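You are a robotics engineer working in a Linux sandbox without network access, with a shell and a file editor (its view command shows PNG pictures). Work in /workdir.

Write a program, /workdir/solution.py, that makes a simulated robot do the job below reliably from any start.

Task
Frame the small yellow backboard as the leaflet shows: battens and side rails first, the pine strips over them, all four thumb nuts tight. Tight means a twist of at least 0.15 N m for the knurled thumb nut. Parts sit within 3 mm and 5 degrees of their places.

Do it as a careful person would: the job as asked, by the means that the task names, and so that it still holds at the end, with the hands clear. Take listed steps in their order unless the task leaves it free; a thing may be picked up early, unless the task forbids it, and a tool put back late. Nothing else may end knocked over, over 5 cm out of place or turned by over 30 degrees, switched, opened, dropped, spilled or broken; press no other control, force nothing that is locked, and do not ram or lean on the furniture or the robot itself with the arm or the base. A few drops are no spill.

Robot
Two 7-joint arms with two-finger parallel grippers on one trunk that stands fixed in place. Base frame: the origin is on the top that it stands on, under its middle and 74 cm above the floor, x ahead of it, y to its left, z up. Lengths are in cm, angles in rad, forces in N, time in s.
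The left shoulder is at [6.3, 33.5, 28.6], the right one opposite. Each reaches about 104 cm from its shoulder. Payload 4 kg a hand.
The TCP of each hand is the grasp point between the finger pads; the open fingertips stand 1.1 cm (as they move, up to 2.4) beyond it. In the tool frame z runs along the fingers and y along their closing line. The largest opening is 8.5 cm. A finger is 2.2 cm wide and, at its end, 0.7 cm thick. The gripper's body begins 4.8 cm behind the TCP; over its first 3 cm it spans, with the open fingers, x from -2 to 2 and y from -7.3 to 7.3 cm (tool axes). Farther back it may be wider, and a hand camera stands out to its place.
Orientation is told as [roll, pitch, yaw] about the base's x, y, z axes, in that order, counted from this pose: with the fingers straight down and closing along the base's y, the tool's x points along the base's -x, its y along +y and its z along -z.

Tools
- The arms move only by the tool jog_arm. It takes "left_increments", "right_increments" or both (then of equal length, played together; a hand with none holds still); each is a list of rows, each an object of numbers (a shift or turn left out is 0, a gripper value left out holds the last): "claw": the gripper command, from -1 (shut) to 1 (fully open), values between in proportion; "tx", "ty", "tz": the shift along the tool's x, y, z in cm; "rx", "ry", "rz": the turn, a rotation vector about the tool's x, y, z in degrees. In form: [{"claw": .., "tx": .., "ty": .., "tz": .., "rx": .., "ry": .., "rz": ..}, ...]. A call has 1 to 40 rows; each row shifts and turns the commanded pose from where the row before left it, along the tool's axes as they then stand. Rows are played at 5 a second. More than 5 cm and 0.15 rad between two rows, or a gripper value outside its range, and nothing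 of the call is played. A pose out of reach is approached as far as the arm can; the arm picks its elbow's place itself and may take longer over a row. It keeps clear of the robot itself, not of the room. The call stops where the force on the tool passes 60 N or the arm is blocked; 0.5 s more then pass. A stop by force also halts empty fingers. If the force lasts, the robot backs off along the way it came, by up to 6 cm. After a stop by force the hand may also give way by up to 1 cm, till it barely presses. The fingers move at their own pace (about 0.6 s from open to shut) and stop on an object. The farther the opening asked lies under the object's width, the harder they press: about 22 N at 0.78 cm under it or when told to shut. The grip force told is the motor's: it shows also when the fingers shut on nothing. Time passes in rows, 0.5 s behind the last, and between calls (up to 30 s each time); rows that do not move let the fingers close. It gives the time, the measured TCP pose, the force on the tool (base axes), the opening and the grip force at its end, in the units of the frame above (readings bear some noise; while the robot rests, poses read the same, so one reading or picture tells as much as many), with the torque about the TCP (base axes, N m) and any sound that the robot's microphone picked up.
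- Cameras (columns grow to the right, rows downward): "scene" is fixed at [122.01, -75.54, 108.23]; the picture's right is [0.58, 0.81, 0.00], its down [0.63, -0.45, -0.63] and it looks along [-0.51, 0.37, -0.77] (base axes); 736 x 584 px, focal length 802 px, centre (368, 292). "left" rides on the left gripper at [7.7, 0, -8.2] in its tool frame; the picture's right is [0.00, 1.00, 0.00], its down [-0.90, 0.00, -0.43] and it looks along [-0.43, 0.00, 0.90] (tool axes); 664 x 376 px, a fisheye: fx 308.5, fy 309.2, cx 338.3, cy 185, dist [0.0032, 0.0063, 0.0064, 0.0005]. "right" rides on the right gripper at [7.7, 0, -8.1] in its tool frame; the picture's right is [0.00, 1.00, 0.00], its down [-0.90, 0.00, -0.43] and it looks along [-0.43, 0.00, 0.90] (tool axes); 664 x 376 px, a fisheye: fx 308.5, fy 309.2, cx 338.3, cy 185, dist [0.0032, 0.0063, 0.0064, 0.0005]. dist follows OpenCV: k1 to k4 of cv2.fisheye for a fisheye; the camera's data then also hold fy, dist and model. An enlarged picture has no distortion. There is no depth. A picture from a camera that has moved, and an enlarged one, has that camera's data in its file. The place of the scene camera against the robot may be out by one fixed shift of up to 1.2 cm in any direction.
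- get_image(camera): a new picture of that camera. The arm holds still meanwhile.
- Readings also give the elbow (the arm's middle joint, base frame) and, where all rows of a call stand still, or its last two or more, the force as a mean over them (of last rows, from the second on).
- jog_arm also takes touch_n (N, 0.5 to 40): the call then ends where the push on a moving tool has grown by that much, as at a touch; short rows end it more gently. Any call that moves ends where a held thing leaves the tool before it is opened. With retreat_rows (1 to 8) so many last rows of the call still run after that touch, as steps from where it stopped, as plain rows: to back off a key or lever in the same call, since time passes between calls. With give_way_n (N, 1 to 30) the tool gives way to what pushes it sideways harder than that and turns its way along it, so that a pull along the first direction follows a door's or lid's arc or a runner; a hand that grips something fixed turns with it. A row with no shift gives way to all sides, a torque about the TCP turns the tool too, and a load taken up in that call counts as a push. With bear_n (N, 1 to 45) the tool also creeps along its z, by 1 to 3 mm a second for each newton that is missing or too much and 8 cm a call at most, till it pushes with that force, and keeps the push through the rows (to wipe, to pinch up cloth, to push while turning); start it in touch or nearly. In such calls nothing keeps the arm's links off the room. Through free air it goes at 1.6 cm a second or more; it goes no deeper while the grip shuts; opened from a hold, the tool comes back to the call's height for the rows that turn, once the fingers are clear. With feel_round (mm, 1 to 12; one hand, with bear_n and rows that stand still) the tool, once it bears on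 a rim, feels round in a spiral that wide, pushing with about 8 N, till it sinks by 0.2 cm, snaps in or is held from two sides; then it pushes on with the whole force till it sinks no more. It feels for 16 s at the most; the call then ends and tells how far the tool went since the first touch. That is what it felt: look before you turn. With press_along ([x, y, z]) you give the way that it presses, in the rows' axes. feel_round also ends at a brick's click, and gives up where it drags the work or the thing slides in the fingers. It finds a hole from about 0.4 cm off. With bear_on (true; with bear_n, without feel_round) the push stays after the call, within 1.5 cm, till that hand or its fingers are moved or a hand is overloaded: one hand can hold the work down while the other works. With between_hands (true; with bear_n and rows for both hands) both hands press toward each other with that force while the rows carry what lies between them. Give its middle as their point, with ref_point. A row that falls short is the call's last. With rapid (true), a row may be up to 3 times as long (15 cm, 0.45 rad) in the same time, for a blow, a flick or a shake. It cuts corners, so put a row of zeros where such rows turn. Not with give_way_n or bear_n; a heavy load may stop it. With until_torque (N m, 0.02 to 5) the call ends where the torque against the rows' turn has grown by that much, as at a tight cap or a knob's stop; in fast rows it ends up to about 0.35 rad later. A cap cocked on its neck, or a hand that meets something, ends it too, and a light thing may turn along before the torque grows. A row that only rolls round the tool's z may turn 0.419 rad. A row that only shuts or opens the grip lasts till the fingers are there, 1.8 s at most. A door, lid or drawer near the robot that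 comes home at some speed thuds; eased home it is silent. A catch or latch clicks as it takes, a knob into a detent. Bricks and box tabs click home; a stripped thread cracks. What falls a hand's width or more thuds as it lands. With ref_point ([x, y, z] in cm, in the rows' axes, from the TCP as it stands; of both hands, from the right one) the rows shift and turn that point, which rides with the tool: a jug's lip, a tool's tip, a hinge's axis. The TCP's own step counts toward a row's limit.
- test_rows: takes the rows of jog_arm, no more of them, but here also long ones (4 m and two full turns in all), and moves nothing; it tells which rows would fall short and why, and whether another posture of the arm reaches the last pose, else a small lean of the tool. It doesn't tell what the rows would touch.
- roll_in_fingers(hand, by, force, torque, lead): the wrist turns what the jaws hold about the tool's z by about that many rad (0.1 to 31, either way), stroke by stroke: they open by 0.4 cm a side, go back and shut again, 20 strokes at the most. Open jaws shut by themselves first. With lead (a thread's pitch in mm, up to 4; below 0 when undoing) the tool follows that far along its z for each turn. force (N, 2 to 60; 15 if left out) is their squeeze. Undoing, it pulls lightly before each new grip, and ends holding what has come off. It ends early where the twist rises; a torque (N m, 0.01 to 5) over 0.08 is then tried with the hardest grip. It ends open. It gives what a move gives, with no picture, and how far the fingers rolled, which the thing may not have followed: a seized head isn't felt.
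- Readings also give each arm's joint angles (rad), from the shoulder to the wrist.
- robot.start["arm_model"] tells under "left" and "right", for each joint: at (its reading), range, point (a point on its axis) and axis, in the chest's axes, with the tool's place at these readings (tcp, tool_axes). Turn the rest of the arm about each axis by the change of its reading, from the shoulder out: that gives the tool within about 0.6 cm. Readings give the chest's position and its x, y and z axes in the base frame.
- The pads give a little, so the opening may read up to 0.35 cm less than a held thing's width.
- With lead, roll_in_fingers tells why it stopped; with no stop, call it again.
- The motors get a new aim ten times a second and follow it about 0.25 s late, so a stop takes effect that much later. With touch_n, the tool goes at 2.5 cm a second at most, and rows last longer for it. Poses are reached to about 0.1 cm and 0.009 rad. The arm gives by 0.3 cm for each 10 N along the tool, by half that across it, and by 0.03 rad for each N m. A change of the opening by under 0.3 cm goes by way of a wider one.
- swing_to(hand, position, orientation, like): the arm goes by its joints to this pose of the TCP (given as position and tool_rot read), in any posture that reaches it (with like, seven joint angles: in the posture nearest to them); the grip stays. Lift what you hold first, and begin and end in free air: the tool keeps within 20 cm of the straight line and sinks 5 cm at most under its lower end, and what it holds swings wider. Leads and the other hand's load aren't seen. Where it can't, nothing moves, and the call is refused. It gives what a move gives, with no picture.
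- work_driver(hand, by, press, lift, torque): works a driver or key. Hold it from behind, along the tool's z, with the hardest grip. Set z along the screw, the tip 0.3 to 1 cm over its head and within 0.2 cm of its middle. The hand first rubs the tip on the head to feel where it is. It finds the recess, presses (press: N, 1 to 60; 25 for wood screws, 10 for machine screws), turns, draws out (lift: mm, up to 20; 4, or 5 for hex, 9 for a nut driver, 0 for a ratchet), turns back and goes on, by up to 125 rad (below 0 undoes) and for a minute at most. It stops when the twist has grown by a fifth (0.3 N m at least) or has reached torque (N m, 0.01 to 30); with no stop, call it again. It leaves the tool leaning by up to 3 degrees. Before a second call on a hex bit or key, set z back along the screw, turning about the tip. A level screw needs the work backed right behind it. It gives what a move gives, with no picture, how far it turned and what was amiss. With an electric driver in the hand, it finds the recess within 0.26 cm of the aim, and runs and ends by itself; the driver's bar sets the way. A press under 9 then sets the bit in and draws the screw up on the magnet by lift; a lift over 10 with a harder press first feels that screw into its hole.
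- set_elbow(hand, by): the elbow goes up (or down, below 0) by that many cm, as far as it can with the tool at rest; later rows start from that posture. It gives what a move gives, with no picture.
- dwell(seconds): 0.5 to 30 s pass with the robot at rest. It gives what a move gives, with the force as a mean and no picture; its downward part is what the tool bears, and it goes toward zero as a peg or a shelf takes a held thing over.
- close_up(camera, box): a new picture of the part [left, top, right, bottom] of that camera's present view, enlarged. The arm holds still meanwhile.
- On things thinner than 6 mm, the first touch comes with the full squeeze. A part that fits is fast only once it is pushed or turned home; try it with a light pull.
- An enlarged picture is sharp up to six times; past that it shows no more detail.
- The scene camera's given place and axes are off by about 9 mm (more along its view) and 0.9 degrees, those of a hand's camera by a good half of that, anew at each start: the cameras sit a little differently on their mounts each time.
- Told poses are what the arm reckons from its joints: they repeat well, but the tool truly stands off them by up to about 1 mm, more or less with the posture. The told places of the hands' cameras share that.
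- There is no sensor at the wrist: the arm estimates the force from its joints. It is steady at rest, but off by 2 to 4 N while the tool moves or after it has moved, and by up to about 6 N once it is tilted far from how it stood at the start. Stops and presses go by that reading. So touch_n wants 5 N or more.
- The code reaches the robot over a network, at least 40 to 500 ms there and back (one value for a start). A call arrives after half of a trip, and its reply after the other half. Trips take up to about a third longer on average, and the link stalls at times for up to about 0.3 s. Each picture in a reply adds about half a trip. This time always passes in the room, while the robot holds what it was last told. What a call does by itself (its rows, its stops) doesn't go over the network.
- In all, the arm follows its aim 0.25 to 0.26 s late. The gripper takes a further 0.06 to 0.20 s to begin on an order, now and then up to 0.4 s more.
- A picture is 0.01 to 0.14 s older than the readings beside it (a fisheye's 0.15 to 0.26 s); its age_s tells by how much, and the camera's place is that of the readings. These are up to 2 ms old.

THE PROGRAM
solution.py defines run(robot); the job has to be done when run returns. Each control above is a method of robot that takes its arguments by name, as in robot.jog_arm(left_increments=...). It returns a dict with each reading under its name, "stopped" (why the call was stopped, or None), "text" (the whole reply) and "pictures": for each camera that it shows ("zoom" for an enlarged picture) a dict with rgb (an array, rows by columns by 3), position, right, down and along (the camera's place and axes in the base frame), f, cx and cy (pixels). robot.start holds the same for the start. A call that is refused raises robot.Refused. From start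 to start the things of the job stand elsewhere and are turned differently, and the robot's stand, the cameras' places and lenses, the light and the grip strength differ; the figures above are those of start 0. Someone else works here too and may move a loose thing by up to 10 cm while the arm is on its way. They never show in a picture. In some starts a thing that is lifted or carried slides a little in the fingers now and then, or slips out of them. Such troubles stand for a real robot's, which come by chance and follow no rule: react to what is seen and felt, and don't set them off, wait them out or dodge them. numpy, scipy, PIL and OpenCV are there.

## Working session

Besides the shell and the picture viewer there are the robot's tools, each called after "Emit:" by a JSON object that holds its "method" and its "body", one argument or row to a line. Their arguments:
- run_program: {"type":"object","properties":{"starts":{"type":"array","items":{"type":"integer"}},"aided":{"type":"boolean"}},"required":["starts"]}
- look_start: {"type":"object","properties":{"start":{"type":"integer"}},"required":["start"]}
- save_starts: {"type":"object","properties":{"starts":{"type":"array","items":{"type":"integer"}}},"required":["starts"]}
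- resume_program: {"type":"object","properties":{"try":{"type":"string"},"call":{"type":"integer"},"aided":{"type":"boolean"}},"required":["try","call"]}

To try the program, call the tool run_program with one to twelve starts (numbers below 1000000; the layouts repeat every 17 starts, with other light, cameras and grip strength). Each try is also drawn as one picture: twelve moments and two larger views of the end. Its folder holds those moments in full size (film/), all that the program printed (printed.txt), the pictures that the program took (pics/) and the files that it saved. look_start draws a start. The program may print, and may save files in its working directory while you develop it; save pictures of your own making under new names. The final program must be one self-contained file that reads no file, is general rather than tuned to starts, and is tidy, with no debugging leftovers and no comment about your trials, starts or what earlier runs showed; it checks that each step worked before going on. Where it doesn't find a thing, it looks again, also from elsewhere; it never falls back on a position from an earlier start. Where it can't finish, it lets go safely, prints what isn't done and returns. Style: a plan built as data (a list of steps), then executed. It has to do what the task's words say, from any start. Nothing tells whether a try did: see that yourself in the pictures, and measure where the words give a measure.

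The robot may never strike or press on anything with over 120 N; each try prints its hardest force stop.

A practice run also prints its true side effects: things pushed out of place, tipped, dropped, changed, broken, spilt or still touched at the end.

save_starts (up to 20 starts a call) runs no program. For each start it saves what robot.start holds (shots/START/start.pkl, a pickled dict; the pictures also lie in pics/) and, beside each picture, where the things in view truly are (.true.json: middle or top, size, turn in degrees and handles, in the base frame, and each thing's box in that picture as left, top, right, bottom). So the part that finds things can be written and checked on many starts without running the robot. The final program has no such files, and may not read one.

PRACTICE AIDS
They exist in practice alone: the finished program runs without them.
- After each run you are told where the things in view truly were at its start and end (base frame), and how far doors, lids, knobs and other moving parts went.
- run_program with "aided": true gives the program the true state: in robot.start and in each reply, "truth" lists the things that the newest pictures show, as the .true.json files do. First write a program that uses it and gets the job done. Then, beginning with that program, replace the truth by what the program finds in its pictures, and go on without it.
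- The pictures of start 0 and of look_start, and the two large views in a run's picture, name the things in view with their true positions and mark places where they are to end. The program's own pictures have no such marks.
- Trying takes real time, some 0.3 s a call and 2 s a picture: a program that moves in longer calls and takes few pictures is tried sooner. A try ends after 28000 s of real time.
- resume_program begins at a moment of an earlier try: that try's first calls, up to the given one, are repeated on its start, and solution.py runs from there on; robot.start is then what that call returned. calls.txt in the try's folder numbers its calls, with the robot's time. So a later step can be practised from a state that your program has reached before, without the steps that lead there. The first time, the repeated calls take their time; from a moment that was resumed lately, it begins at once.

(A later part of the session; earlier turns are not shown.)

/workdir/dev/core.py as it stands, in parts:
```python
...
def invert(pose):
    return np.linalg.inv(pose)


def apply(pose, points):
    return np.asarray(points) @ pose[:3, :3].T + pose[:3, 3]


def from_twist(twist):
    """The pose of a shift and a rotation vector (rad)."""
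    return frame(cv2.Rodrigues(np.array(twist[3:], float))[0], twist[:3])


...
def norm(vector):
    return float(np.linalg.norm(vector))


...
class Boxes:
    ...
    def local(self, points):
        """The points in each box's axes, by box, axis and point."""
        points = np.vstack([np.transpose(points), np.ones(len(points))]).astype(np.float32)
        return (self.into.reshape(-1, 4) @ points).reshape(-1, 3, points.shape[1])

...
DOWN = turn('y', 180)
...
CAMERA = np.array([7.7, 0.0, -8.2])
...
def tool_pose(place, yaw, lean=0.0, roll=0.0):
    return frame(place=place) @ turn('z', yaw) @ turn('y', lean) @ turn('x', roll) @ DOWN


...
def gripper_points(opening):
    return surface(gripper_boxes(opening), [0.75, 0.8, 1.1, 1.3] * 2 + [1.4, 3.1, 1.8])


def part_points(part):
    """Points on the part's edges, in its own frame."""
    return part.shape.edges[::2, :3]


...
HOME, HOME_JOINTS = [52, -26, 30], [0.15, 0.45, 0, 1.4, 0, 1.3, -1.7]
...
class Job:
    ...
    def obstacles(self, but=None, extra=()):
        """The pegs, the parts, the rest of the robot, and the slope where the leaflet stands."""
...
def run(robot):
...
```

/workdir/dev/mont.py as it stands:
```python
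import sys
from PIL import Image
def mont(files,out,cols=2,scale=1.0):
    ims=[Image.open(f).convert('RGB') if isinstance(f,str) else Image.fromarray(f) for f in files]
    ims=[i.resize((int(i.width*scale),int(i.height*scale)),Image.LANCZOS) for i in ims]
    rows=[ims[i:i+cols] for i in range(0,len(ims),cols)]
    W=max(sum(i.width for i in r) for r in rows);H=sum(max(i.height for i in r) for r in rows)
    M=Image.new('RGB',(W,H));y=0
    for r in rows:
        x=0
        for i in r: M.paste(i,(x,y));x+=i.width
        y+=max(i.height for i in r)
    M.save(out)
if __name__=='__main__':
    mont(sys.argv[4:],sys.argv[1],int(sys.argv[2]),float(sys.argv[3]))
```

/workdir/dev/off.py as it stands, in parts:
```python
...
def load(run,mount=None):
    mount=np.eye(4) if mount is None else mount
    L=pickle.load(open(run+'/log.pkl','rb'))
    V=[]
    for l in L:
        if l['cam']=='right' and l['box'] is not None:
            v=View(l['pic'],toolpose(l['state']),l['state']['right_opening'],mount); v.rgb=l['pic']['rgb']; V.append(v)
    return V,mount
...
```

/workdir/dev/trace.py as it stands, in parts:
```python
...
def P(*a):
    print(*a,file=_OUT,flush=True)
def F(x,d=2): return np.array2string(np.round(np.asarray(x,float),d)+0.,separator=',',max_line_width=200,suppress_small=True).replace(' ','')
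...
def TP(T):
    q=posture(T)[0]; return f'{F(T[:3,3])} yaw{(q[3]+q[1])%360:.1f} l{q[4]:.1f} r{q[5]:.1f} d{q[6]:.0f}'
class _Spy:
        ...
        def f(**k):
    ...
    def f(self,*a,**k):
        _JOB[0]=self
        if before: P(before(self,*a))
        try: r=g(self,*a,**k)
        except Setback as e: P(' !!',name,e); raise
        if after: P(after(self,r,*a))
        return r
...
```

View /workdir/dev/m0.png

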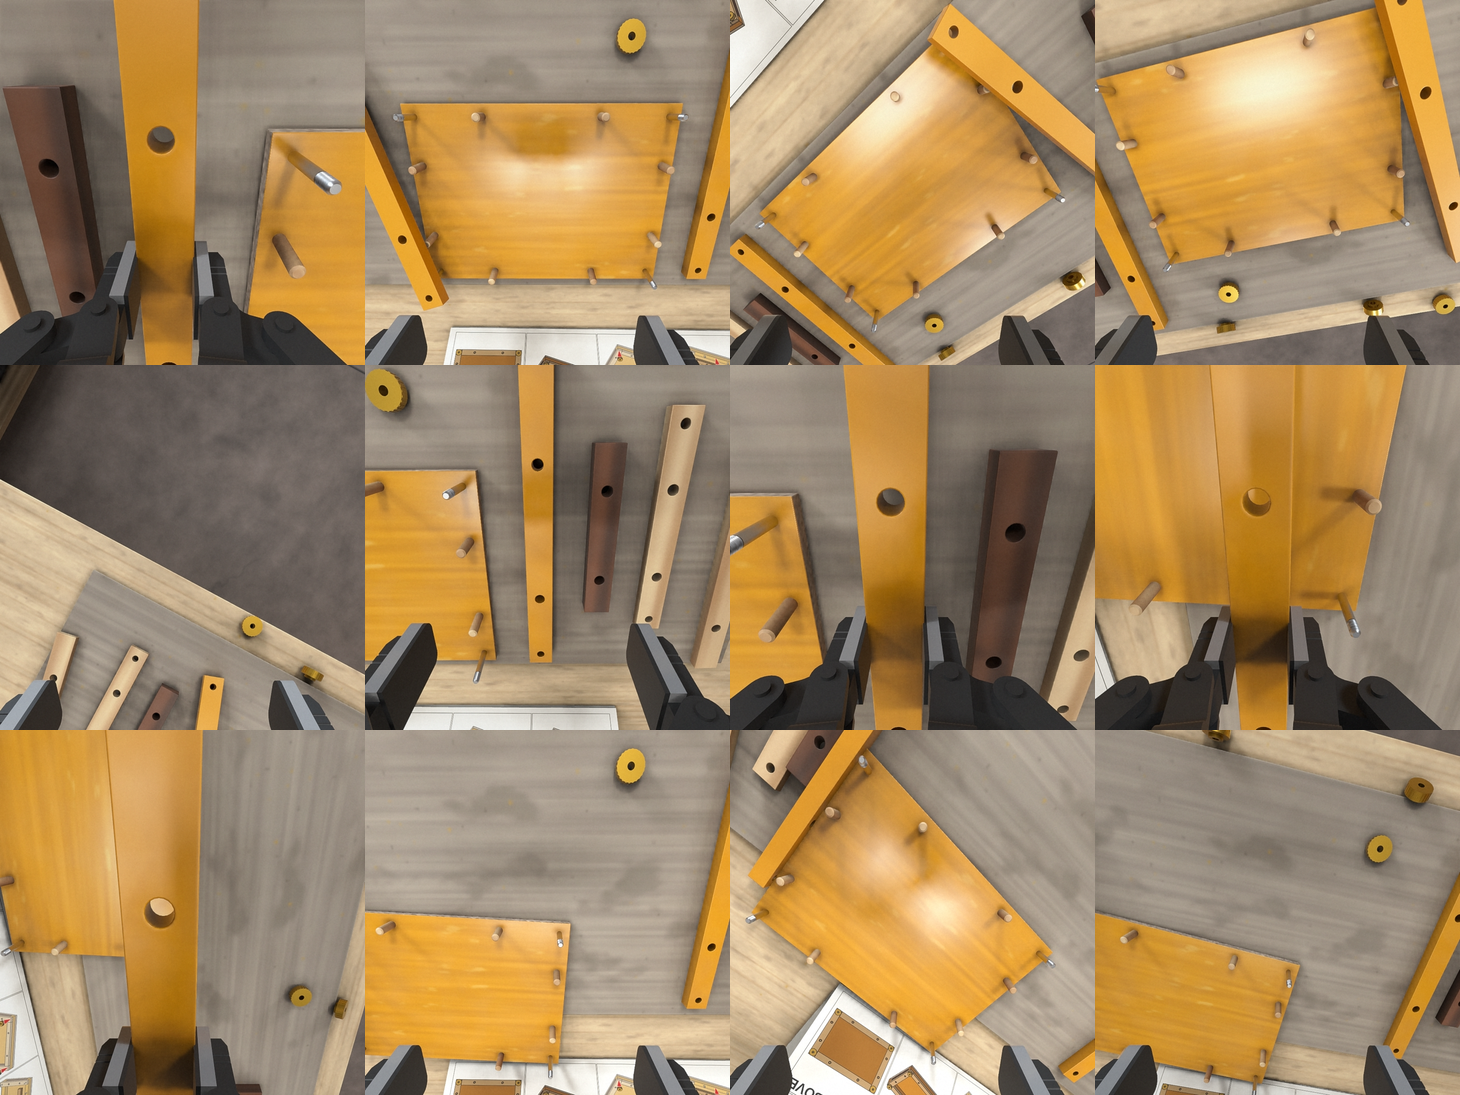

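```bash
cd /workdir; sed -n 110,190p runs/023_start1006/calls.txt | awk '{printf "%s %s %s | ",$1,$2,$4}'; P=runs/023_start1006/pics; python3 dev/mont.py dev/m0.png 4 0.5 $P/157_zoom.png $P/165_zoom.png $P/169_zoom.png $P/172_zoom.png $P/183_zoom.png $P/189_zoom.png $P/194_zoom.png $P/200_zoom.png; cat $P/107_zoom.json; cat dev/t1.py dev/trace.py; cat src/b_shapes.py
```

```text
110 216.9 close_up | 111 220.4 jog_arm | 112 221.2 jog_arm | 113 221.3 close_up | 114 224.8 jog_arm | 115 225.7 jog_arm | 116 225.8 close_up | 117 228.0 jog_arm | 118 228.8 jog_arm | 119 228.9 close_up | 120 232.6 jog_arm | 121 233.4 jog_arm | 122 233.5 close_up | 123 236.0 jog_arm | 124 236.8 jog_arm | 125 236.9 close_up | 126 239.6 jog_arm | 127 240.4 jog_arm | 128 240.5 close_up | 129 264.0 test_rows | 130 267.7 jog_arm | 131 268.5 jog_arm | 132 268.6 close_up | 133 268.9 test_rows | 134 270.3 jog_arm | 135 272.5 jog_arm | 136 273.7 jog_arm | 137 275.9 jog_arm | 138 276.9 jog_arm | 139 277.7 jog_arm | 140 277.8 close_up | 141 282.1 jog_arm | 142 282.9 jog_arm | 143 283.0 close_up | 144 285.8 jog_arm | 145 286.6 jog_arm | 146 286.7 close_up | 147 290.7 test_rows | 148 293.9 jog_arm | 149 296.0 jog_arm | 150 297.2 jog_arm | 151 299.6 jog_arm | 152 302.6 jog_arm | 153 303.7 swing_to | 154 306.0 jog_arm | 155 306.8 jog_arm | 156 306.9 close_up | 157 312.4 jog_arm | 158 313.2 swing_to | 159 315.4 jog_arm | 160 316.2 jog_arm | 161 316.3 close_up | 162 320.8 jog_arm | 163 321.6 swing_to | 164 324.1 jog_arm | 165 324.9 jog_arm | 166 325.0 close_up | 167 330.6 jog_arm | 168 331.4 swing_to | 169 333.8 jog_arm | 170 334.6 jog_arm | 171 334.7 close_up | 172 338.6 jog_arm | 173 339.4 swing_to | 174 341.7 jog_arm | 175 342.5 jog_arm | 176 342.6 close_up | 177 348.5 jog_arm | 178 349.3 swing_to | 179 351.7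 jog_arm | 180 352.5 jog_arm | 181 352.6 close_up | 182 356.7 jog_arm | 183 357.6 swing_to | 184 359.9 jog_arm | 185 360.7 jog_arm | 186 360.8 close_up | 187 365.9 jog_arm | 188 366.7 swing_to | {"position": [59.53, -7.47, 17.74], "right": [-0.0059, -0.9999, -0.0094], "down": [-0.9023, 0.0013, 0.4311], "along": [-0.4311, 0.011, -0.9022], "f": 500.2, "cx": 332.5, "cy": 368.4, "age_s": 0.182}# offline surveys: t1.py run[:first pic] ...   (first survey calibrates; later ones use saved state)
from off import *
import glob,os,re
class FH:
    holding=False
    def __init__(s): s.mount=np.eye(4); s.q=[]
    def look(s,box): v=s.q.pop(0); v.mount=s.mount; return v
def mk():
    j=Job.__new__(Job); j.hand=FH(); j.board=j.work_board=None; j.loose=[]; j.done=[]; j.travel=lambda *a:None; return j
def D(p): return f'{p.kind}{np.round(p.place,2)} h{heading(p.pose):.0f} T{tilt(p.pose):.0f}{"U" if p.kind=="nut" and p.pose[2,2]<-.3 else ""} s{p.score:.2f}'
def cmp(j,T):
    known=j.loose+[Thing(st.kind,None,j.board.pose@slot(st)) for st in j.done]; out=[]
    for k,c,y,t in T:
        if k in KINDS and not any(p.kind==k and norm(p.place-c)<.45 and (k!='nut' or abs(np.degrees(np.arccos(np.clip(p.pose[2,2],-1,1)))-t)<15) for p in known): out.append(f' MISSED {k}{c} yaw{y} T{t}')
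    for p in j.loose:
        if not any(p.kind==k and norm(p.place-c)<.45 for k,c,_,_ in T): out.append(' GHOST '+D(p))
    return out
def tru(L):
    T=[]
    for l in L:
        t=l.get('truth') or []
        for x in (t['things'] if isinstance(t,dict) else t):
            if not any(k==NM[x['name']] and norm(c-x['centre'])<.3 for k,c,_,_ in T): T.append((NM[x['name']],np.array(x['centre']),x['yaw'],x['tilt']))
    return T
def surveys(run):
    pics=[];out=[];done=0
    for l in open(f'/workdir/runs/{run}/out.txt'):
        m=re.search(r'PIC (\d+)',l)
        if m: pics.append(int(m[1]))
        m=re.search(r'=== STEP (\d+)',l)
        if m: done=int(m[1])
        if l.startswith('SURVEY'): out.append((pics[-7],done))
    return out
def go(run,only=None):
    j=mk(); start=int(run.split('start')[1])
    if os.path.exists(f'/workdir/runs/{run}/views.pkl'): V=loadv(run); S=surveys(run)
    else:
        V=load('/workdir/runs/'+run)[0]; S=[(0,0)]
    for n,(i,done) in enumerate(S):
        if only is not None and n and i not in only: continue
        j.hand.q=[V[k] for k in range(i,min(len(V),i+7))]; core.SURVEY=SURVEY[:len(j.hand.q)]; t=time.time()
        if n:
            for st in PLAN[len(j.done):min(done,12)]: j.board.shape=j.board.shape.joined(SHAPES[st.kind],slot(st))
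            j.done=PLAN[:done]
        try: j.survey(n)
        except Setback as e: print(run,i,e); continue
        T=tru([list.__getitem__(V,k) for k in range(i,i+7)]) if type(V) is not list else []
        if not T and n==0: T=truth(start)
        print(run,i,f'done{done} {time.time()-t:.0f}s missing',j.missing(),'weak',[D(p) for p in j.loose if p.score<.72],*(cmp(j,T) if T else ['(no truth)']),flush=True)
    return j
if __name__=='__main__':
    for r in sys.argv[1:]: go(r)


# ================= dev tracing =================
import pickle as _pk, time as _tm, traceback as _tb
_OUT=open('out.txt','w'); _T0=_tm.time(); _PICS=[]; _JOB=[None]; _N=[0]
def P(*a):
    print(*a,file=_OUT,flush=True)
def F(x,d=2): return np.array2string(np.round(np.asarray(x,float),d)+0.,separator=',',max_line_width=200,suppress_small=True).replace(' ','')
def D(p): return f'{p.kind}{F(p.place)} h{heading(p.pose):.1f} T{tilt(p.pose):.0f} s{p.score:.2f}'
def TP(T):
    q=posture(T)[0]; return f'{F(T[:3,3])} yaw{(q[3]+q[1])%360:.1f} l{q[4]:.1f} r{q[5]:.1f} d{q[6]:.0f}'
class _Spy:
    def __init__(s,r): s.r=r; s.start=r.start; s.Refused=r.Refused
    def __getattr__(s,n):
        def f(**k):
            t=_tm.time(); _N[0]+=1
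            try: r=getattr(s.r,n)(**k)
            except Exception as e: P('   #%d'%_N[0],n,'EXC',repr(e)[:300]); raise
            rows=k.get('right_increments'); opt={a:b for a,b in k.items() if a not in('right_increments','left_increments','press_along','camera','hand')}
            if n=='close_up': _PICS.append(dict(pic=r['pictures']['zoom'],tool=_JOB[0].hand.pose,opening=_JOB[0].hand.opening,mount=_JOB[0].hand.mount.copy(),call=_N[0],truth=r.get('truth'))); P(f'   #{_N[0]} PIC {len(_PICS)-1}')
            elif n=='test_rows':
                if 'every row' not in r['text']: P(f'   #{_N[0]} test',r['text'][:300].replace('\n',' | '))
            elif 'right_position' in r:
                T=frame(Rotation.from_euler('xyz',r['right_tool_rot']).as_matrix(),r['right_position'])@DOWN
                ex=' | '.join(l for l in r['text'].split('\n') if not l.startswith(('left','right','chest','time_s')) and l.strip())
                P(f'   #{_N[0]} {n[:4]}{len(rows) if rows else ""}',opt or '',TP(T),'F'+F(r['right_ft_force'],0),'Mz%.2f'%r['right_moment'][2],'o%.2f'%r['right_opening'],'q'+F(r['right_joint angles'],1),'t%.0f/%.0f'%(r['time_s'],_tm.time()-_T0),ex[:400])
            return r
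        return f
def _wrap(name,after=None,before=None):
    g=getattr(Job,name)
    def f(self,*a,**k):
        _JOB[0]=self
        if before: P(before(self,*a))
        try: r=g(self,*a,**k)
        except Setback as e: P(' !!',name,e); raise
        if after: P(after(self,r,*a))
        return r
    setattr(Job,name,f)
_wrap('get_ready',lambda s,r:'left elbow '+F(s.hand.readings['left_elbow'])+F(s.hand.readings['left_position']))
_NM={'small yellow backboard':'backboard','yellow frame batten':'batten','brown side rail':'side rail','short pine cover strip':'short strip','long pine cover strip':'long strip','knurled thumb nut':'nut'}
def _cmp(s):
    T={}
    for p in _PICS[-7:]:
        t=p['truth'] or []
        for x in (t['things'] if isinstance(t,dict) else t):
            if x['name'] in _NM and not any(k[0]==_NM[x['name']] and norm(np.subtract(k[1],x['centre']))<.3 for k in T): T[(_NM[x['name']],tuple(x['centre']))]=x
    out=[]; known=s.loose+[Thing(st.kind,None,s.board.pose@slot(st)) for st in s.done]
    for (k,c),x in T.items():
        if k!='backboard' and not any(p.kind==k and norm(p.place-c)<.45 for p in known): out.append(f' MISSED {k}{F(c)} yaw{x["yaw"]} T{x["tilt"]}')
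    for p in s.loose if T else []:
        if not any(p.kind==k and norm(p.place-c)<.45 for k,c in T): out.append(' GHOST '+D(p))
    return ''.join('\n'+o for o in out)
_wrap('survey',lambda s,r,*a:'SURVEY mount'+F(to_twist(s.hand.mount),3)+' '+D(s.board)+' '+D(s.work_board)+'\n  '+'\n  '.join(D(p) for p in s.loose)+_cmp(s))
def _save(s,step,attempt):
    if s.work_board: _pk.dump(dict(board=s.board.pose,wb=s.work_board.pose,loose=[(p.kind,p.pose,p.score) for p in s.loose],done=[PLAN.index(d) for d in s.done],mount=s.hand.mount),open(f'state{_N[0]}.pkl','wb'))
    return f'=== STEP {PLAN.index(step)} {step.action} {step.kind} attempt {attempt} after call {_N[0]}'
_wrap('carry_out',before=_save)
def _H(s): return F(s.held[:3,3])+' rot'+F(np.degrees(to_twist(nearest_twin(s.held@(DOWN if s.held[2,2]<0 else np.eye(4)),np.eye(4)))[3:]),1)
_wrap('shove',before=lambda s,p,v:f' SHOVE top={v.on_top} {D(p)} by {F(v.way)} at {TP(v.pose)} expect {F(v.result[:3,3])} h{heading(v.result):.0f}')
_wrap('grasp_for',lambda s,g,p:f' NO GRASP {D(p)}' if g is None else f' grasp {D(p)} -> c{g.cost:.1f} {TP(g.pose)} o{g.opening} skew{(heading(g.pose@g.held)-heading(p.pose)+90)%180-90:.0f} x{g.held[0,3]:.1f}')
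_wrap('recheck',lambda s,r,ps,v:' recheck '+'; '.join(D(p) for p in ps))
_wrap('search',lambda s,r,*v:' search '+'; '.join(D(p) for p in r)+' missing '+str(s.missing()))
_wrap('measure_held',lambda s,r,v:' held '+_H(s)+(f' s{r.score:.2f}' if r else ' UNSEEN')+f' handy={is_handy(s.part,s.held)}',lambda s,v:' held before '+_H(s))
_wrap('line_up',lambda s,r,st:' line_up '+TP(r)+' vs board '+F(handiest(s.seats(st))[:3,3]))
_wrap('overlook',lambda s,r,*a:' overlook '+D(s.board))
_wrap('glance',lambda s,r,st,tw:' SIGHT '+D(r[0])+f' gap{r[1]:.2f} err'+F(to_twist(invert(s.board.pose@slot(st))@r[0].pose),2) if r[0] else ' SIGHT none')
_wrap('set_down',lambda s,r:' set down '+D(s.part)); _wrap('pick'); _wrap('press_again',before=lambda *a:' PRESS AGAIN')
def restore(job,file):
    d=_pk.load(open(file,'rb')); job.hand.mount[:]=d['mount']; sh=BACKBOARD
    job.done=[PLAN[i] for i in d['done']]
    for st in job.done[:12]: sh=sh.joined(SHAPES[st.kind],slot(st))
    job.board=Thing('backboard',sh,d['board'],1); job.work_board=Thing('work board',WORK_BOARD,d['wb'],1)
    job.loose=[Thing(k,SHAPES[k],p,s) for k,p,s in d['loose']]; _JOB[0]=job
_run=run
def traced(body):
    def run(robot):
        try: body(_Spy(robot))
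        except BaseException as e:
            P(_tb.format_exc()); print('CRASH',repr(e)[:200])
        finally:
            for p in _PICS: p['pic']=dict(p['pic'],rgb=cv2.imencode('.jpg',p['pic']['rgb'][...,::-1],[1,96])[1])
            _pk.dump(_PICS,open('views.pkl','wb')); P('END real %.0f cpu %.0f'%(_tm.time()-_T0,_tm.process_time()))
    return run
run=traced(_run)

# ---------------------------------------------------------------- shapes

SIDE, END, HOLE, ROUND = range(4)


class Shape:
    """A rigid thing: its edges, its upright rods, and the boxes that it fills.

    An edge row holds a point, its tangent, the normals of the two faces and the edge's sort.
    """

    def __init__(self):
        self.edges = np.zeros((0, 13))
        self.rods = []
        self.boxes = []
        self.core = np.zeros((1, 3))

    def add_edges(self, points, tangent, first, second, sort):
        columns = [np.broadcast_to(c, points.shape) for c in (points, tangent, first, second)]
        self.edges = np.vstack([self.edges, np.column_stack(columns + [np.full(len(points), sort)])])

    def add_box(self, size, z=0.0):
        half, axes = np.array(size) / 2, np.eye(3)
        self.boxes.append((shift(z=z), half))
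        for along, a, b in ((0, 1, 2), (1, 0, 2), (2, 0, 1)):
            count = int(np.clip(size[along] / 0.6, (7, 7, 4)[along], 40))
            spread = (np.arange(count) + 0.5) / count * 2 - 1
            for sign_a, sign_b in itertools.product((-1, 1), repeat=2):
                first, second = sign_a * axes[a], sign_b * axes[b]
                points = (spread[:, None] * axes[along] + first + second) * half + (0, 0, z)
                self.add_edges(points, axes[along], first, second, END if along else SIDE)

    def add_circle(self, centre, radius, face, sort, count=12):
        angle = np.arange(count) * 2 * np.pi / count
        out = np.c_[np.cos(angle), np.sin(angle), 0 * angle]
        face = np.array([0, 0, face])
        self.add_edges(centre + radius * out, np.cross((0, 0, 1), out), face,
                       face if sort == HOLE else out, sort)

    def add_peg(self, x, y, radius, top, tip_radius):
        self.rods.append((x, y, radius, 0.1, top - 0.2, ROUND))
        self.add_circle(np.array([x, y, top]), tip_radius, 1, ROUND, 8)
        self.boxes.append((shift(x, y, top / 2), np.array([0.75 * radius, 0.75 * radius, top / 2])))

    def joined(self, other, pose):
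        """This shape with another one fixed to it at a pose that is not tilted."""
        whole = Shape()
        moved = other.edges.copy()
        moved[:, :12] = (moved[:, :12].reshape(-1, 3) @ pose[:3, :3].T).reshape(-1, 12)
        moved[:, :3] += pose[:3, 3]
        x, y, z = pose[:3, 3]
        whole.edges = np.vstack([self.edges, moved])
        whole.rods = self.rods + [(x, y, r, z + low, z + high, ROUND) for _, _, r, low, high, _ in other.rods]
        whole.boxes = self.boxes + other.boxes_at(pose)
        return whole

    def without(self, sort):
        shape = copy.copy(self)
        shape.edges = self.edges[self.edges[:, 12] != sort]
        return shape

    def boxes_at(self, pose):
        return [(pose @ place, half) for place, half in self.boxes]

    def outline(self, eye):
        """Points, tangents and sorts of the edges that face an eye given in the shape's frame."""
        sight = eye - self.edges[:, :3]
        sight /= np.linalg.norm(sight, axis=1)[:, None]
        facing = np.maximum((sight * self.edges[:, 6:9]).sum(1), (sight * self.edges[:, 9:12]).sum(1))
        rows = [self.edges[facing > np.where(self.edges[:, 12] == HOLE, 0.3, 0.02)][:, [0, 1, 2, 3, 4, 5, 12]]]
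        for x, y, radius, low, high, sort in self.rods:
            away = eye[:2] - (x, y)
            if norm(away) > 2 * radius:
                angles = np.arctan2(away[1], away[0]) + np.array([-1, 1]) * np.arccos(radius / norm(away))
                rows.append([(x + radius * np.cos(a), y + radius * np.sin(a), z, 0, 0, 1, sort)
                             for a in angles for z in np.linspace(low, high, 3 + int(1.5 * (high - low)))])
        rows = np.vstack(rows)
        return rows[:, :3], rows[:, 3:6], rows[:, 6].astype(int)


def bar_shape(kind):
    shape = Shape()
    shape.add_box(kind.size)
    shape.core = np.linspace(-0.45, 0.45, 15)[:, None] * (kind.size[0], 0, 0)
    for x, radius in ((kind.dowel_holes, 0.46), (kind.stud_holes, 0.375)):
        for sign, face in itertools.product((-1, 1), repeat=2) if x else ():
            shape.add_circle(np.array([sign * x, 0, face * kind.size[2] / 2]), radius, face, HOLE, 16)
    return shape


def nut_shape(radius=1.265, collar=0.66, step=-0.26, hole=0.31):
    """A knurled disc on a collar; the collar's edges show only where its wall does."""
    shape = Shape()
    for r, low, high, sort in ((radius, step, 0.6, ROUND), (collar, -0.6, step, END)):
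        half = np.array([0.92 * r, 0.39 * r, (high - low) / 2])
        shape.boxes += [(shift(z=(low + high) / 2) @ turn('z', angle), half) for angle in (0, 45, 90, 135)]
        shape.rods.append((0, 0, r, low + 0.12, high - 0.12, sort))
        for z, face in ((low, -1), (high, 1)):
            shape.add_circle(np.array([0, 0, z]), r, face * (sort == ROUND), sort, int(30 * r))
    for face in (-1, 1):
        shape.add_circle(np.array([0, 0, 0.6 * face]), hole, face, HOLE, 16)
    return shape


def board_shape(size, pegs=False):
    """A board whose frame lies in the middle of its upper face."""
    shape = Shape()
    shape.add_box(size, -size[2] / 2)
    if pegs:
        for a, b in itertools.product((-1, 1), repeat=2):
            shape.add_peg(6.0 * a, 8.8 * b, 0.4, DOWEL_TOP, 0.29)
            shape.add_peg(12.8 * a, 4.0 * b, 0.4, DOWEL_TOP, 0.29)
            shape.add_peg(12.8 * a, 8.8 * b, 0.3, STUD_TOP, 0.2)
    return shape


SHAPES = {name: nut_shape() if name == 'nut' else bar_shape(kind) for name, kind in KINDS.items()}
SEATED_NUT = nut_shape(hole=0.2)    # the stud's tip shows in its hole
BACKBOARD = board_shape(BACKBOARD_SIZE, pegs=True)
WORK_BOARD = board_shape(WORK_BOARD_SIZE)


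class Thing:
    """A shape at a pose, with how well the pictures bear it out."""

    def __init__(self, kind, shape, pose, score=0.0):
        self.kind, self.shape, self.pose, self.score = kind, shape, pose, score

    @property
    def place(self):
        return self.pose[:3, 3]

    def boxes(self):
        return self.shape.boxes_at(self.pose)


class Boxes:
    """Boxes, each a pose and half sizes, packed for quick tests of many points."""

    def __init__(self, boxes):
        self.into = invert(np.reshape([pose for pose, _ in boxes], (-1, 4, 4)))[:, :3].astype(np.float32)
        self.halves = np.array([half for _, half in boxes], np.float32).reshape(-1, 3, 1)

    def local(self, points):
        """The points in each box's axes, by box, axis and point."""
        points = np.vstack([np.transpose(points), np.ones(len(points))]).astype(np.float32)
        return (self.into.reshape(-1, 4) @ points).reshape(-1, 3, points.shape[1])

    def clearance(self, points):
        """The least gap between the points and the boxes, below 0 if a point lies inside."""
        return float((np.abs(self.local(points)) - self.halves).max(axis=1).min(initial=np.inf))

    def hide(self, eye, points):
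        """Which of the points are hidden from the eye."""
        start = self.local([eye])
        ray = self.local(points) - start + 1e-6
        near, far = (0.04 - self.halves - start) / ray, (self.halves - 0.04 - start) / ray
        enter, leave = np.minimum(near, far).max(axis=1), np.maximum(near, far).min(axis=1)
        return ((enter < leave) & (enter < 1) & (leave > 0)).any(axis=0)


def finger_reach(opening):
    """How far the fingertips stand beyond the TCP."""
    return float(np.interp(opening, (2.4, 3.3, 5.0, 7.0, 8.5), (2.4, 2.33, 2.08, 1.6, 1.08)))


def gripper_boxes(opening):
    """The fingers, the gripper's body, the wrist and the camera, in the tool frame."""
    tip, inner = finger_reach(opening), opening / 2
    boxes = []
    for side in (-1, 1):
        for low, high, thick in ((0, 1.2, 0.8), (1.2, 2.6, 1.3), (2.6, 4.2, 2.0), (4.2, 7.2, 3.4)):
            boxes.append((shift(0, side * (inner + thick / 2), tip - (low + high) / 2),
                          np.array([1.1 if low < 4 else 1.9, thick / 2, (high - low) / 2])))
    boxes.append((shift(z=-6.3), np.array([2.0, 6.3 + opening / 8.5, 1.5])))
    boxes.append((shift(z=-20.0), np.array([4.2, 4.6, 12.2])))
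    boxes.append((shift(7.9, 0, -10.6), np.array([2.2, 2.6, 2.4])))
    return boxes
```

View /workdir/dev/m0.png

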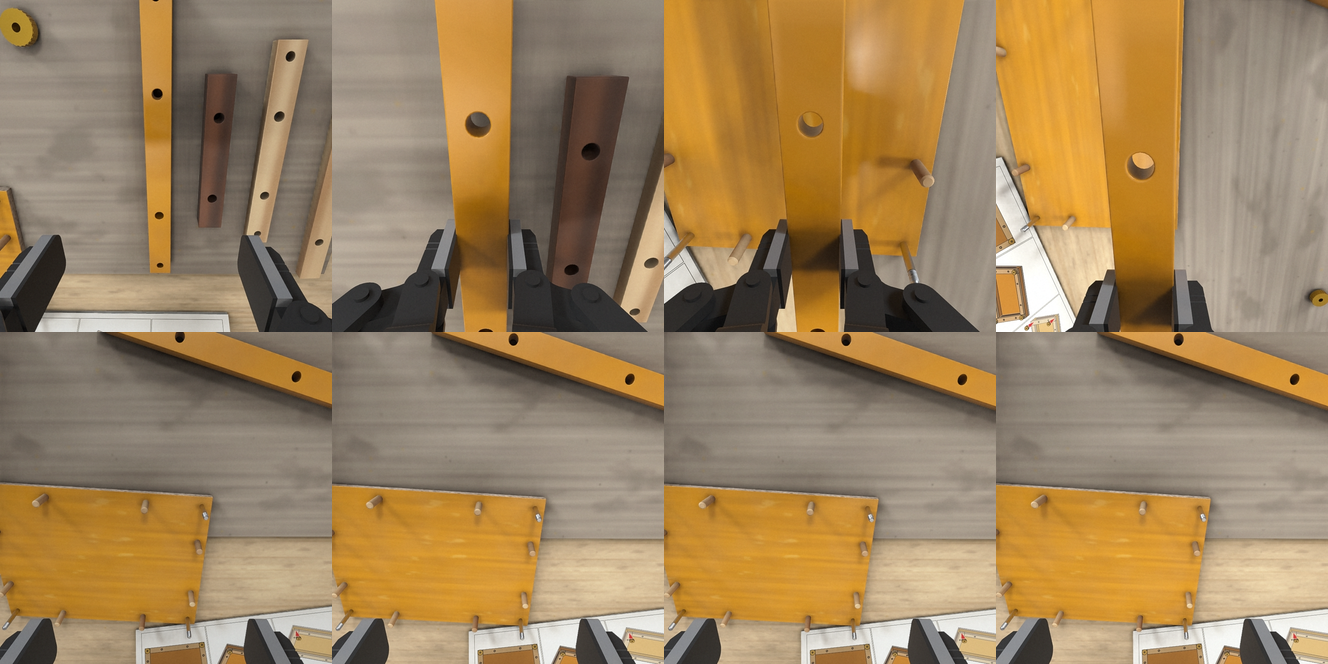

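```bash
cd /workdir; cat > dev/t21.py <<'EOF'
# replay of a clean run on its logged pictures: t21.py RUN [slip calls]   (kinematic stand-in for the robot)
import sys,os,glob,json,re
os.chdir('/tmp')
src=open('/workdir/dev/core.py').read()+open('/workdir/dev/trace.py').read()
exec(src)
run_=sys.argv[1]; slips=[int(a) for a in sys.argv[2:]]
calls=[l.split()[-1] for l in open(f'/workdir/runs/{run_}/calls.txt') if l[0].isdigit()]
files=sorted(glob.glob(f'/workdir/runs/{run_}/pics/*_zoom.json'),key=lambda f:int(os.path.basename(f).split('_')[0]))
class End(BaseException): pass
class Fake:
    class Refused(Exception): pass
    def __init__(s):
        s.T=dict(left=tool_pose((54,-1,32),0),right=tool_pose((49,-54,32),0)); s.o=8.5; s.n=0; s.start=s.read()
    def read(s,stopped=None):
        r=dict(stopped=stopped,text='',time_s=0,right_opening=s.o,right_ft_force=[0,0,0],right_moment=[0,0,0],left_elbow=[0,0,0]); r['right_joint angles']=[0]*7
        for h,T in s.T.items(): r[h+'_position']=T[:3,3].tolist(); r[h+'_tool_rot']=Rotation.from_matrix((T@DOWN)[:3,:3]).as_euler('xyz').tolist()
        return r
    def tick(s,n):
        while s.n<len(calls) and calls[s.n]=='set_elbow' and n!='set_elbow': s.n+=1; _N[0]+=1
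        s.n+=1
        if s.n>len(calls) or calls[s.n-1]!=n: P('OUT OF STEP',s.n,n,calls[s.n-1:s.n+3])
    def jog_arm(s,**k):
        s.tick('jog_arm')
        for h in s.T:
            for r in k.get(h+'_increments',[]):
                s.T[h]=s.T[h]@from_twist([r.get(a,0) for a in('tx','ty','tz')]+[np.radians(r.get(a,0)) for a in('rx','ry','rz')])
                if 'claw' in r and h=='right': s.o=2.41 if r['claw']==-1 else (r['claw']+1)*4.25
        return s.read('the held thing left the tool' if s.n in slips else None)
    def swing_to(s,**k): s.tick('swing_to'); s.T['right']=tool_pose(HOME,90); return s.read()
    def test_rows(s,**k): s.tick('test_rows'); return dict(text='every row')
    def close_up(s,**k):
        if not files: raise End
        s.tick('close_up'); f=files.pop(0); d=json.load(open(f)); d['rgb']=cv2.imread(f[:-4]+'png')[...,::-1].copy()
        off=norm(apply(s.T['right'],CAMERA)-d['position']); P('   pic',os.path.basename(f),'off %.1f'%off)
        s.n=[i for i,c in enumerate(calls) if c=='close_up'][-len(files)-1]+1
        return dict(pictures=dict(zoom=d))
_route=Job.route
def route(s,goal,opening):
    r=_route(s,goal,opening)
    if s.hand.holding:
        pts=np.vstack([gripper_points(round(s.hand.opening,1))[::2],apply(s.held,part_points(s.part))])
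        def why(T):
            o=s.obstacles(); g=(np.abs(o.local(apply(T,pts)))-o.halves).max(axis=1).min(axis=1); i=g.argmin()
            return f'{g[i]:.2f} box{F(invert(np.r_[o.into[i],[[0,0,0,1]]])[:3,3],1)}{F(o.halves[i].ravel(),1)}'
        P(' ROUTE',[TP(p) for p in r],'start',why(s.hand.pose),'goal',why(goal))
    return r
Job.route=route
run(Fake())
EOF
timeout 500 python3 dev/t21.py 023_start1006 37; cut -c1-330 /tmp/out.txt | grep -v '^   #.*\(jog_\|swin\|PIC\)' | head -120
```

```text
fit batten: the part slipped out of the fingers
fit batten: the backboard was not found
fit batten: the backboard was not found
fit batten: the backboard was not found
fit batten: the backboard was not found
fit batten: the backboard was not found
fit batten: the backboard was not found
fit batten: the backboard was not found
fit batten: the backboard was not found
fit batten: the backboard was not found
Not done: fit batten, fit batten, fit side rail, fit side rail, fit short strip, fit short strip, fit long strip, fit long strip, fit nut, fit nut, fit nut, fit nut, tighten nut, tighten nut, tighten nut, tighten nut
left elbow [0.,0.,0.][36.,14.,50.]
=== STEP 0 fit batten attempt 0 after call 3
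   pic 007_zoom.json off 0.1
   pic 011_zoom.json off 0.1
   pic 015_zoom.json off 0.1
   pic 018_zoom.json off 0.1
   pic 022_zoom.json off 0.1
   pic 025_zoom.json off 0.1
   pic 029_zoom.json off 0.1
 search batten[70.91,-17.06,1.78] h90.0 T0 s0.93; batten[32.93,-17.06,1.82] h90.0 T0 s0.92; short strip[21.94,-17.06,1.5] h90.0 T0 s0.91; short strip[81.91,-17.08,1.46] h90.1 T0 s0.94; long strip[88.42,-13.17,1.44] h101.0 T0 s0.89; side rail[27.42,-17.05,1.79] h90.1 T0 s0.88; long strip[15.,-13.06,1.48] h92.4 T0 s0.86; side rail
SURVEY mount[0.747,-0.168,-0.488,0.001,-0.002,-0.002] backboard[51.93,-12.55,1.74] h-0.0 T0 s0.85 work board[51.86,-17.07,0.87] h0.0 T0 s0.69
  batten[70.91,-17.06,1.76] h90.0 T0 s0.93
  batten[32.93,-17.06,1.81] h90.0 T0 s0.92
  short strip[21.94,-17.06,1.49] h90.0 T0 s0.91
  short strip[81.93,-17.08,1.46] h90.0 T0 s0.94
  long strip[88.43,-13.18,1.43] h101.0 T0 s0.89
  side rail[27.42,-17.05,1.79] h90.1 T0 s0.88
  long strip[15.01,-13.06,1.47] h92.4 T0 s0.86
  side rail[76.41,-17.07,1.78] h89.9 T0 s0.86
  nut[43.72,-27.95,1.48] h-2.0 T0 s0.96
  nut[41.59,-33.65,1.15] h1.5 T52 s0.86
  nut[61.71,-34.24,1.27] h-0.1 T89 s0.83
  nut[71.05,-36.15,0.57] h-0.0 T0 s0.95
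 grasp batten[70.91,-17.06,1.76] h90.0 T0 s0.93 -> c0.1 [70.91,-17.06,3.51] yaw90.0 l0.0 r-0.0 d67 o4.2 skew0 x-0.0
   pic 034_zoom.json off 0.1
 recheck batten[70.93,-17.06,1.74] h90.0 T0 s0.97; side rail[76.44,-17.04,1.72] h90.0 T0 s0.92
 search  missing []
 grasp batten[70.93,-17.06,1.74] h90.0 T0 s0.97 -> c0.0 [70.93,-17.05,3.49] yaw90.0 l0.0 r0.0 d67 o4.2 skew0 x-0.0
   pic 044_zoom.json off 0.1
 held before [0.,0.,1.75] rot[0.,0.,0.]
 held [-0.06,0.01,1.82] rot[-0.1,-0.1,0.] s0.97 handy=True
 ROUTE ['[70.93,-17.05,10.99] yaw90.0 l0.0 r0.0 d68', '[51.99,-7.34,10.99] yaw180.0 l-0.0 r0.0 d54', '[51.99,-7.34,9.6] yaw180.0 l-0.0 r0.0 d54'] start 2.31 box[76.4,-17.,1.7][7.6,1.2,0.9] goal 2.19 box[39.1,-3.7,3.8][0.2,0.2,2.1]
 !! line_up the part slipped out of the fingers
 !! carry_out the part slipped out of the fingers
=== STEP 0 fit batten attempt 1 after call 37
   pic 054_zoom.json off 0.2
 overlook backboard[51.95,-12.55,1.72] h0.0 T0 s0.84
 SIGHT none
   pic 058_zoom.json off 0.1
 overlook backboard[51.92,-12.55,1.75] h-0.0 T0 s0.79
 SIGHT none
   pic 061_zoom.json off 0.1
 overlook backboard[51.92,-12.56,1.75] h-0.0 T0 s0.79
 SIGHT none
   pic 066_zoom.json off 0.3
   pic 070_zoom.json off 0.1
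   pic 074_zoom.json off 0.1
   pic 077_zoom.json off 0.1
   pic 081_zoom.json off 0.2
   pic 085_zoom.json off 0.1
   pic 089_zoom.json off 0.1
 search short strip[81.91,-17.06,1.44] h90.0 T0 s0.93; batten[32.92,-17.05,1.78] h90.0 T0 s0.94; long strip[88.42,-13.14,1.39] h101.0 T0 s0.91; short strip[21.92,-17.04,1.46] h90.0 T0 s0.90; long strip[14.99,-13.04,1.44] h92.4 T0 s0.86; side rail[76.41,-17.06,1.78] h90.0 T0 s0.90; side rail[27.42,-17.05,1.76] h90.0 T0 s0.88; bat
SURVEY mount[0.732,-0.169,-0.477,0.001,-0.002,-0.002] backboard[51.93,-12.55,1.73] h-0.0 T0 s0.82 work board[51.86,-17.06,0.83] h0.0 T0 s0.72
  short strip[81.91,-17.06,1.43] h90.0 T0 s0.93
  batten[32.91,-17.05,1.78] h90.0 T0 s0.94
  long strip[88.43,-13.14,1.38] h101.0 T0 s0.91
  short strip[21.92,-17.04,1.46] h90.0 T0 s0.90
  long strip[14.99,-13.05,1.44] h92.4 T0 s0.86
  side rail[76.41,-17.06,1.78] h90.0 T0 s0.90
  side rail[27.42,-17.04,1.77] h90.0 T0 s0.88
  batten[68.1,-15.34,4.44] h-71.6 T11 s0.93
  nut[43.71,-27.95,1.45] h-2.8 T0 s0.96
  nut[41.6,-33.65,1.15] h1.4 T51 s0.85
  nut[61.7,-34.24,1.27] h-0.3 T90 s0.83
  nut[71.05,-36.13,0.58] h-3.8 T0 s0.94
 grasp batten[32.91,-17.05,1.78] h90.0 T0 s0.94 -> c0.1 [32.92,-17.05,3.53] yaw90.0 l-0.0 r0.2 d32 o4.2 skew0 x0.0
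   pic 094_zoom.json off 0.2
 recheck batten[32.97,-17.04,1.73] h90.0 T0 s0.98; side rail[27.45,-17.04,1.73] h90.0 T0 s0.95
 search  missing []
 grasp batten[32.97,-17.04,1.73] h90.0 T0 s0.98 -> c0.0 [32.97,-17.04,3.48] yaw90.0 l0.0 r0.0 d32 o4.2 skew0 x0.0
   pic 103_zoom.json off 0.1
 held before [0.,0.,1.75] rot[0.,0.,0.]
 held [0.03,0.03,1.75] rot[-0.1,-0.1,-0.1] s0.94 handy=True
 ROUTE ['[51.9,-7.32,9.53] yaw179.9 l0.0 r-0.0 d54'] start 2.32 box[27.4,-17.,1.7][7.6,1.2,0.9] goal -0.39 box[68.1,-15.3,4.4][14.,1.2,0.9]
   pic 107_zoom.json off 0.1
 held before [0.03,0.03,1.75] rot[-0.1,-0.1,-0.1]
 held [-0.04,0.02,1.62] rot[-0.2,-0.1,0.3] s0.91 handy=True
 ROUTE ['[53.23,-12.55,26.53] yaw179.9 l-0.0 r0.0 d59'] start -0.26 box[68.1,-15.3,4.4][14.,1.2,0.9] goal 10.94 box[36.,14.,70.][13.,11.,24.]
   pic 110_zoom.json off 0.1
 !! overlook the backboard was not found
 !! line_up the backboard was not found
 !! carry_out the backboard was not found
=== STEP 0 fit batten attempt 2 after call 91
 ROUTE ['[32.85,-17.02,7.45] yaw270.0 l0.1 r-0.2 d33', '[32.85,-17.02,5.95] yaw270.0 l0.1 r-0.2 d32'] start 10.94 box[36.,14.,70.][13.,11.,24.] goal 2.13 box[27.4,-17.,1.7][7.6,1.2,0.9]
 set down batten[32.86,-17.06,1.8] h-90.3 T0 s0.98
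   pic 122_zoom.json off 0.1
 overlook backboard[63.23,-4.3,1.72] h-3.2 T0 s0.87
 SIGHT none
   pic 126_zoom.json off 0.1
 overlook backboard[63.23,-4.32,1.73] h-3.2 T0 s0.86
 SIGHT none
   pic 129_zoom.json off 0.1
 overlook backboard[63.22,-4.31,1.73] h-3.2 T0 s0.86
 SIGHT none
   pic 133_zoom.json off 0.2
   pic 136_zoom.json off 0.1
   pic 139_zoom.json off 0.1
   pic 143_zoom.json off 0.1
   pic 146_zoom.json off 0.2
   pic 149_zoom.json off 0.2
   pic 152_zoom.json off 0.1
 search batten[32.79,-17.05,1.74] h89.9 T0 s0.95; short strip[21.9,-17.06,1.42] h90.0 T0 s0.89; short strip[82.13,-17.06,1.42] h88.2 T0 s0.91; long strip[88.45,-13.14,1.35] h101.0 T0 s0.93; long strip[14.96,-13.06,1.39] h92.4 T0 s0.87; side rail[27.4,-17.07,1.71] h90.0 T0 s0.91; batten[77.62,-12.91,2.13] h86.8 T90 s0.84; side ra
SURVEY mount[0.699,-0.219,-0.477,0.,-0.001,-0.002] backboard[63.22,-4.3,1.72] h-3.2 T0 s0.76 work board[51.88,-17.07,0.81] h0.0 T0 s0.71
  batten[32.78,-17.05,1.74] h89.9 T0 s0.95
  short strip[21.9,-17.07,1.42] h90.0 T0 s0.89
  short strip[82.13,-17.06,1.43] h88.2 T0 s0.91
  long strip[88.45,-13.14,1.34] h101.0 T0 s0.93
  long strip[14.95,-13.07,1.39] h92.4 T0 s0.87
  side rail[27.39,-17.07,1.72] h90.0 T0 s0.91
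  batten[77.62,-12.91,2.13] h86.8 T90 s0.84
  side rail[79.54,-16.67,1.72] h86.9 T0 s0.82
  nut[43.72,-27.96,1.45] h2.1 T0 s0.94
  nut[41.6,-33.66,1.15] h1.6 T51 s0.86
  nut[61.72,-34.21,1.27] h-0.4 T89 s0.77
  nut[71.05,-36.14,0.56] h-1.2 T0 s0.94
 grasp batten[32.78,-17.05,1.74] h89.9 T0 s0.95 -> c0.1 [32.78,-17.05,3.49] yaw89.9 l0.1 r0.1 d32 o4.2 skew0 x0.0
   pic 157_zoom.json off 0.2
 recheck batten[32.84,-17.02,1.71] h89.9 T0 s0.95; side rail[27.45,-17.02,1.7] h90.0 T0 s0.92
 search  missing []
 grasp batten[32.84,-17.02,1.71] h89.9 T0 s0.95 -> c0.0 [32.84,-17.02,3.46] yaw89.9 l0.0 r-0.0 d32 o4.2 skew0 x0.0
```

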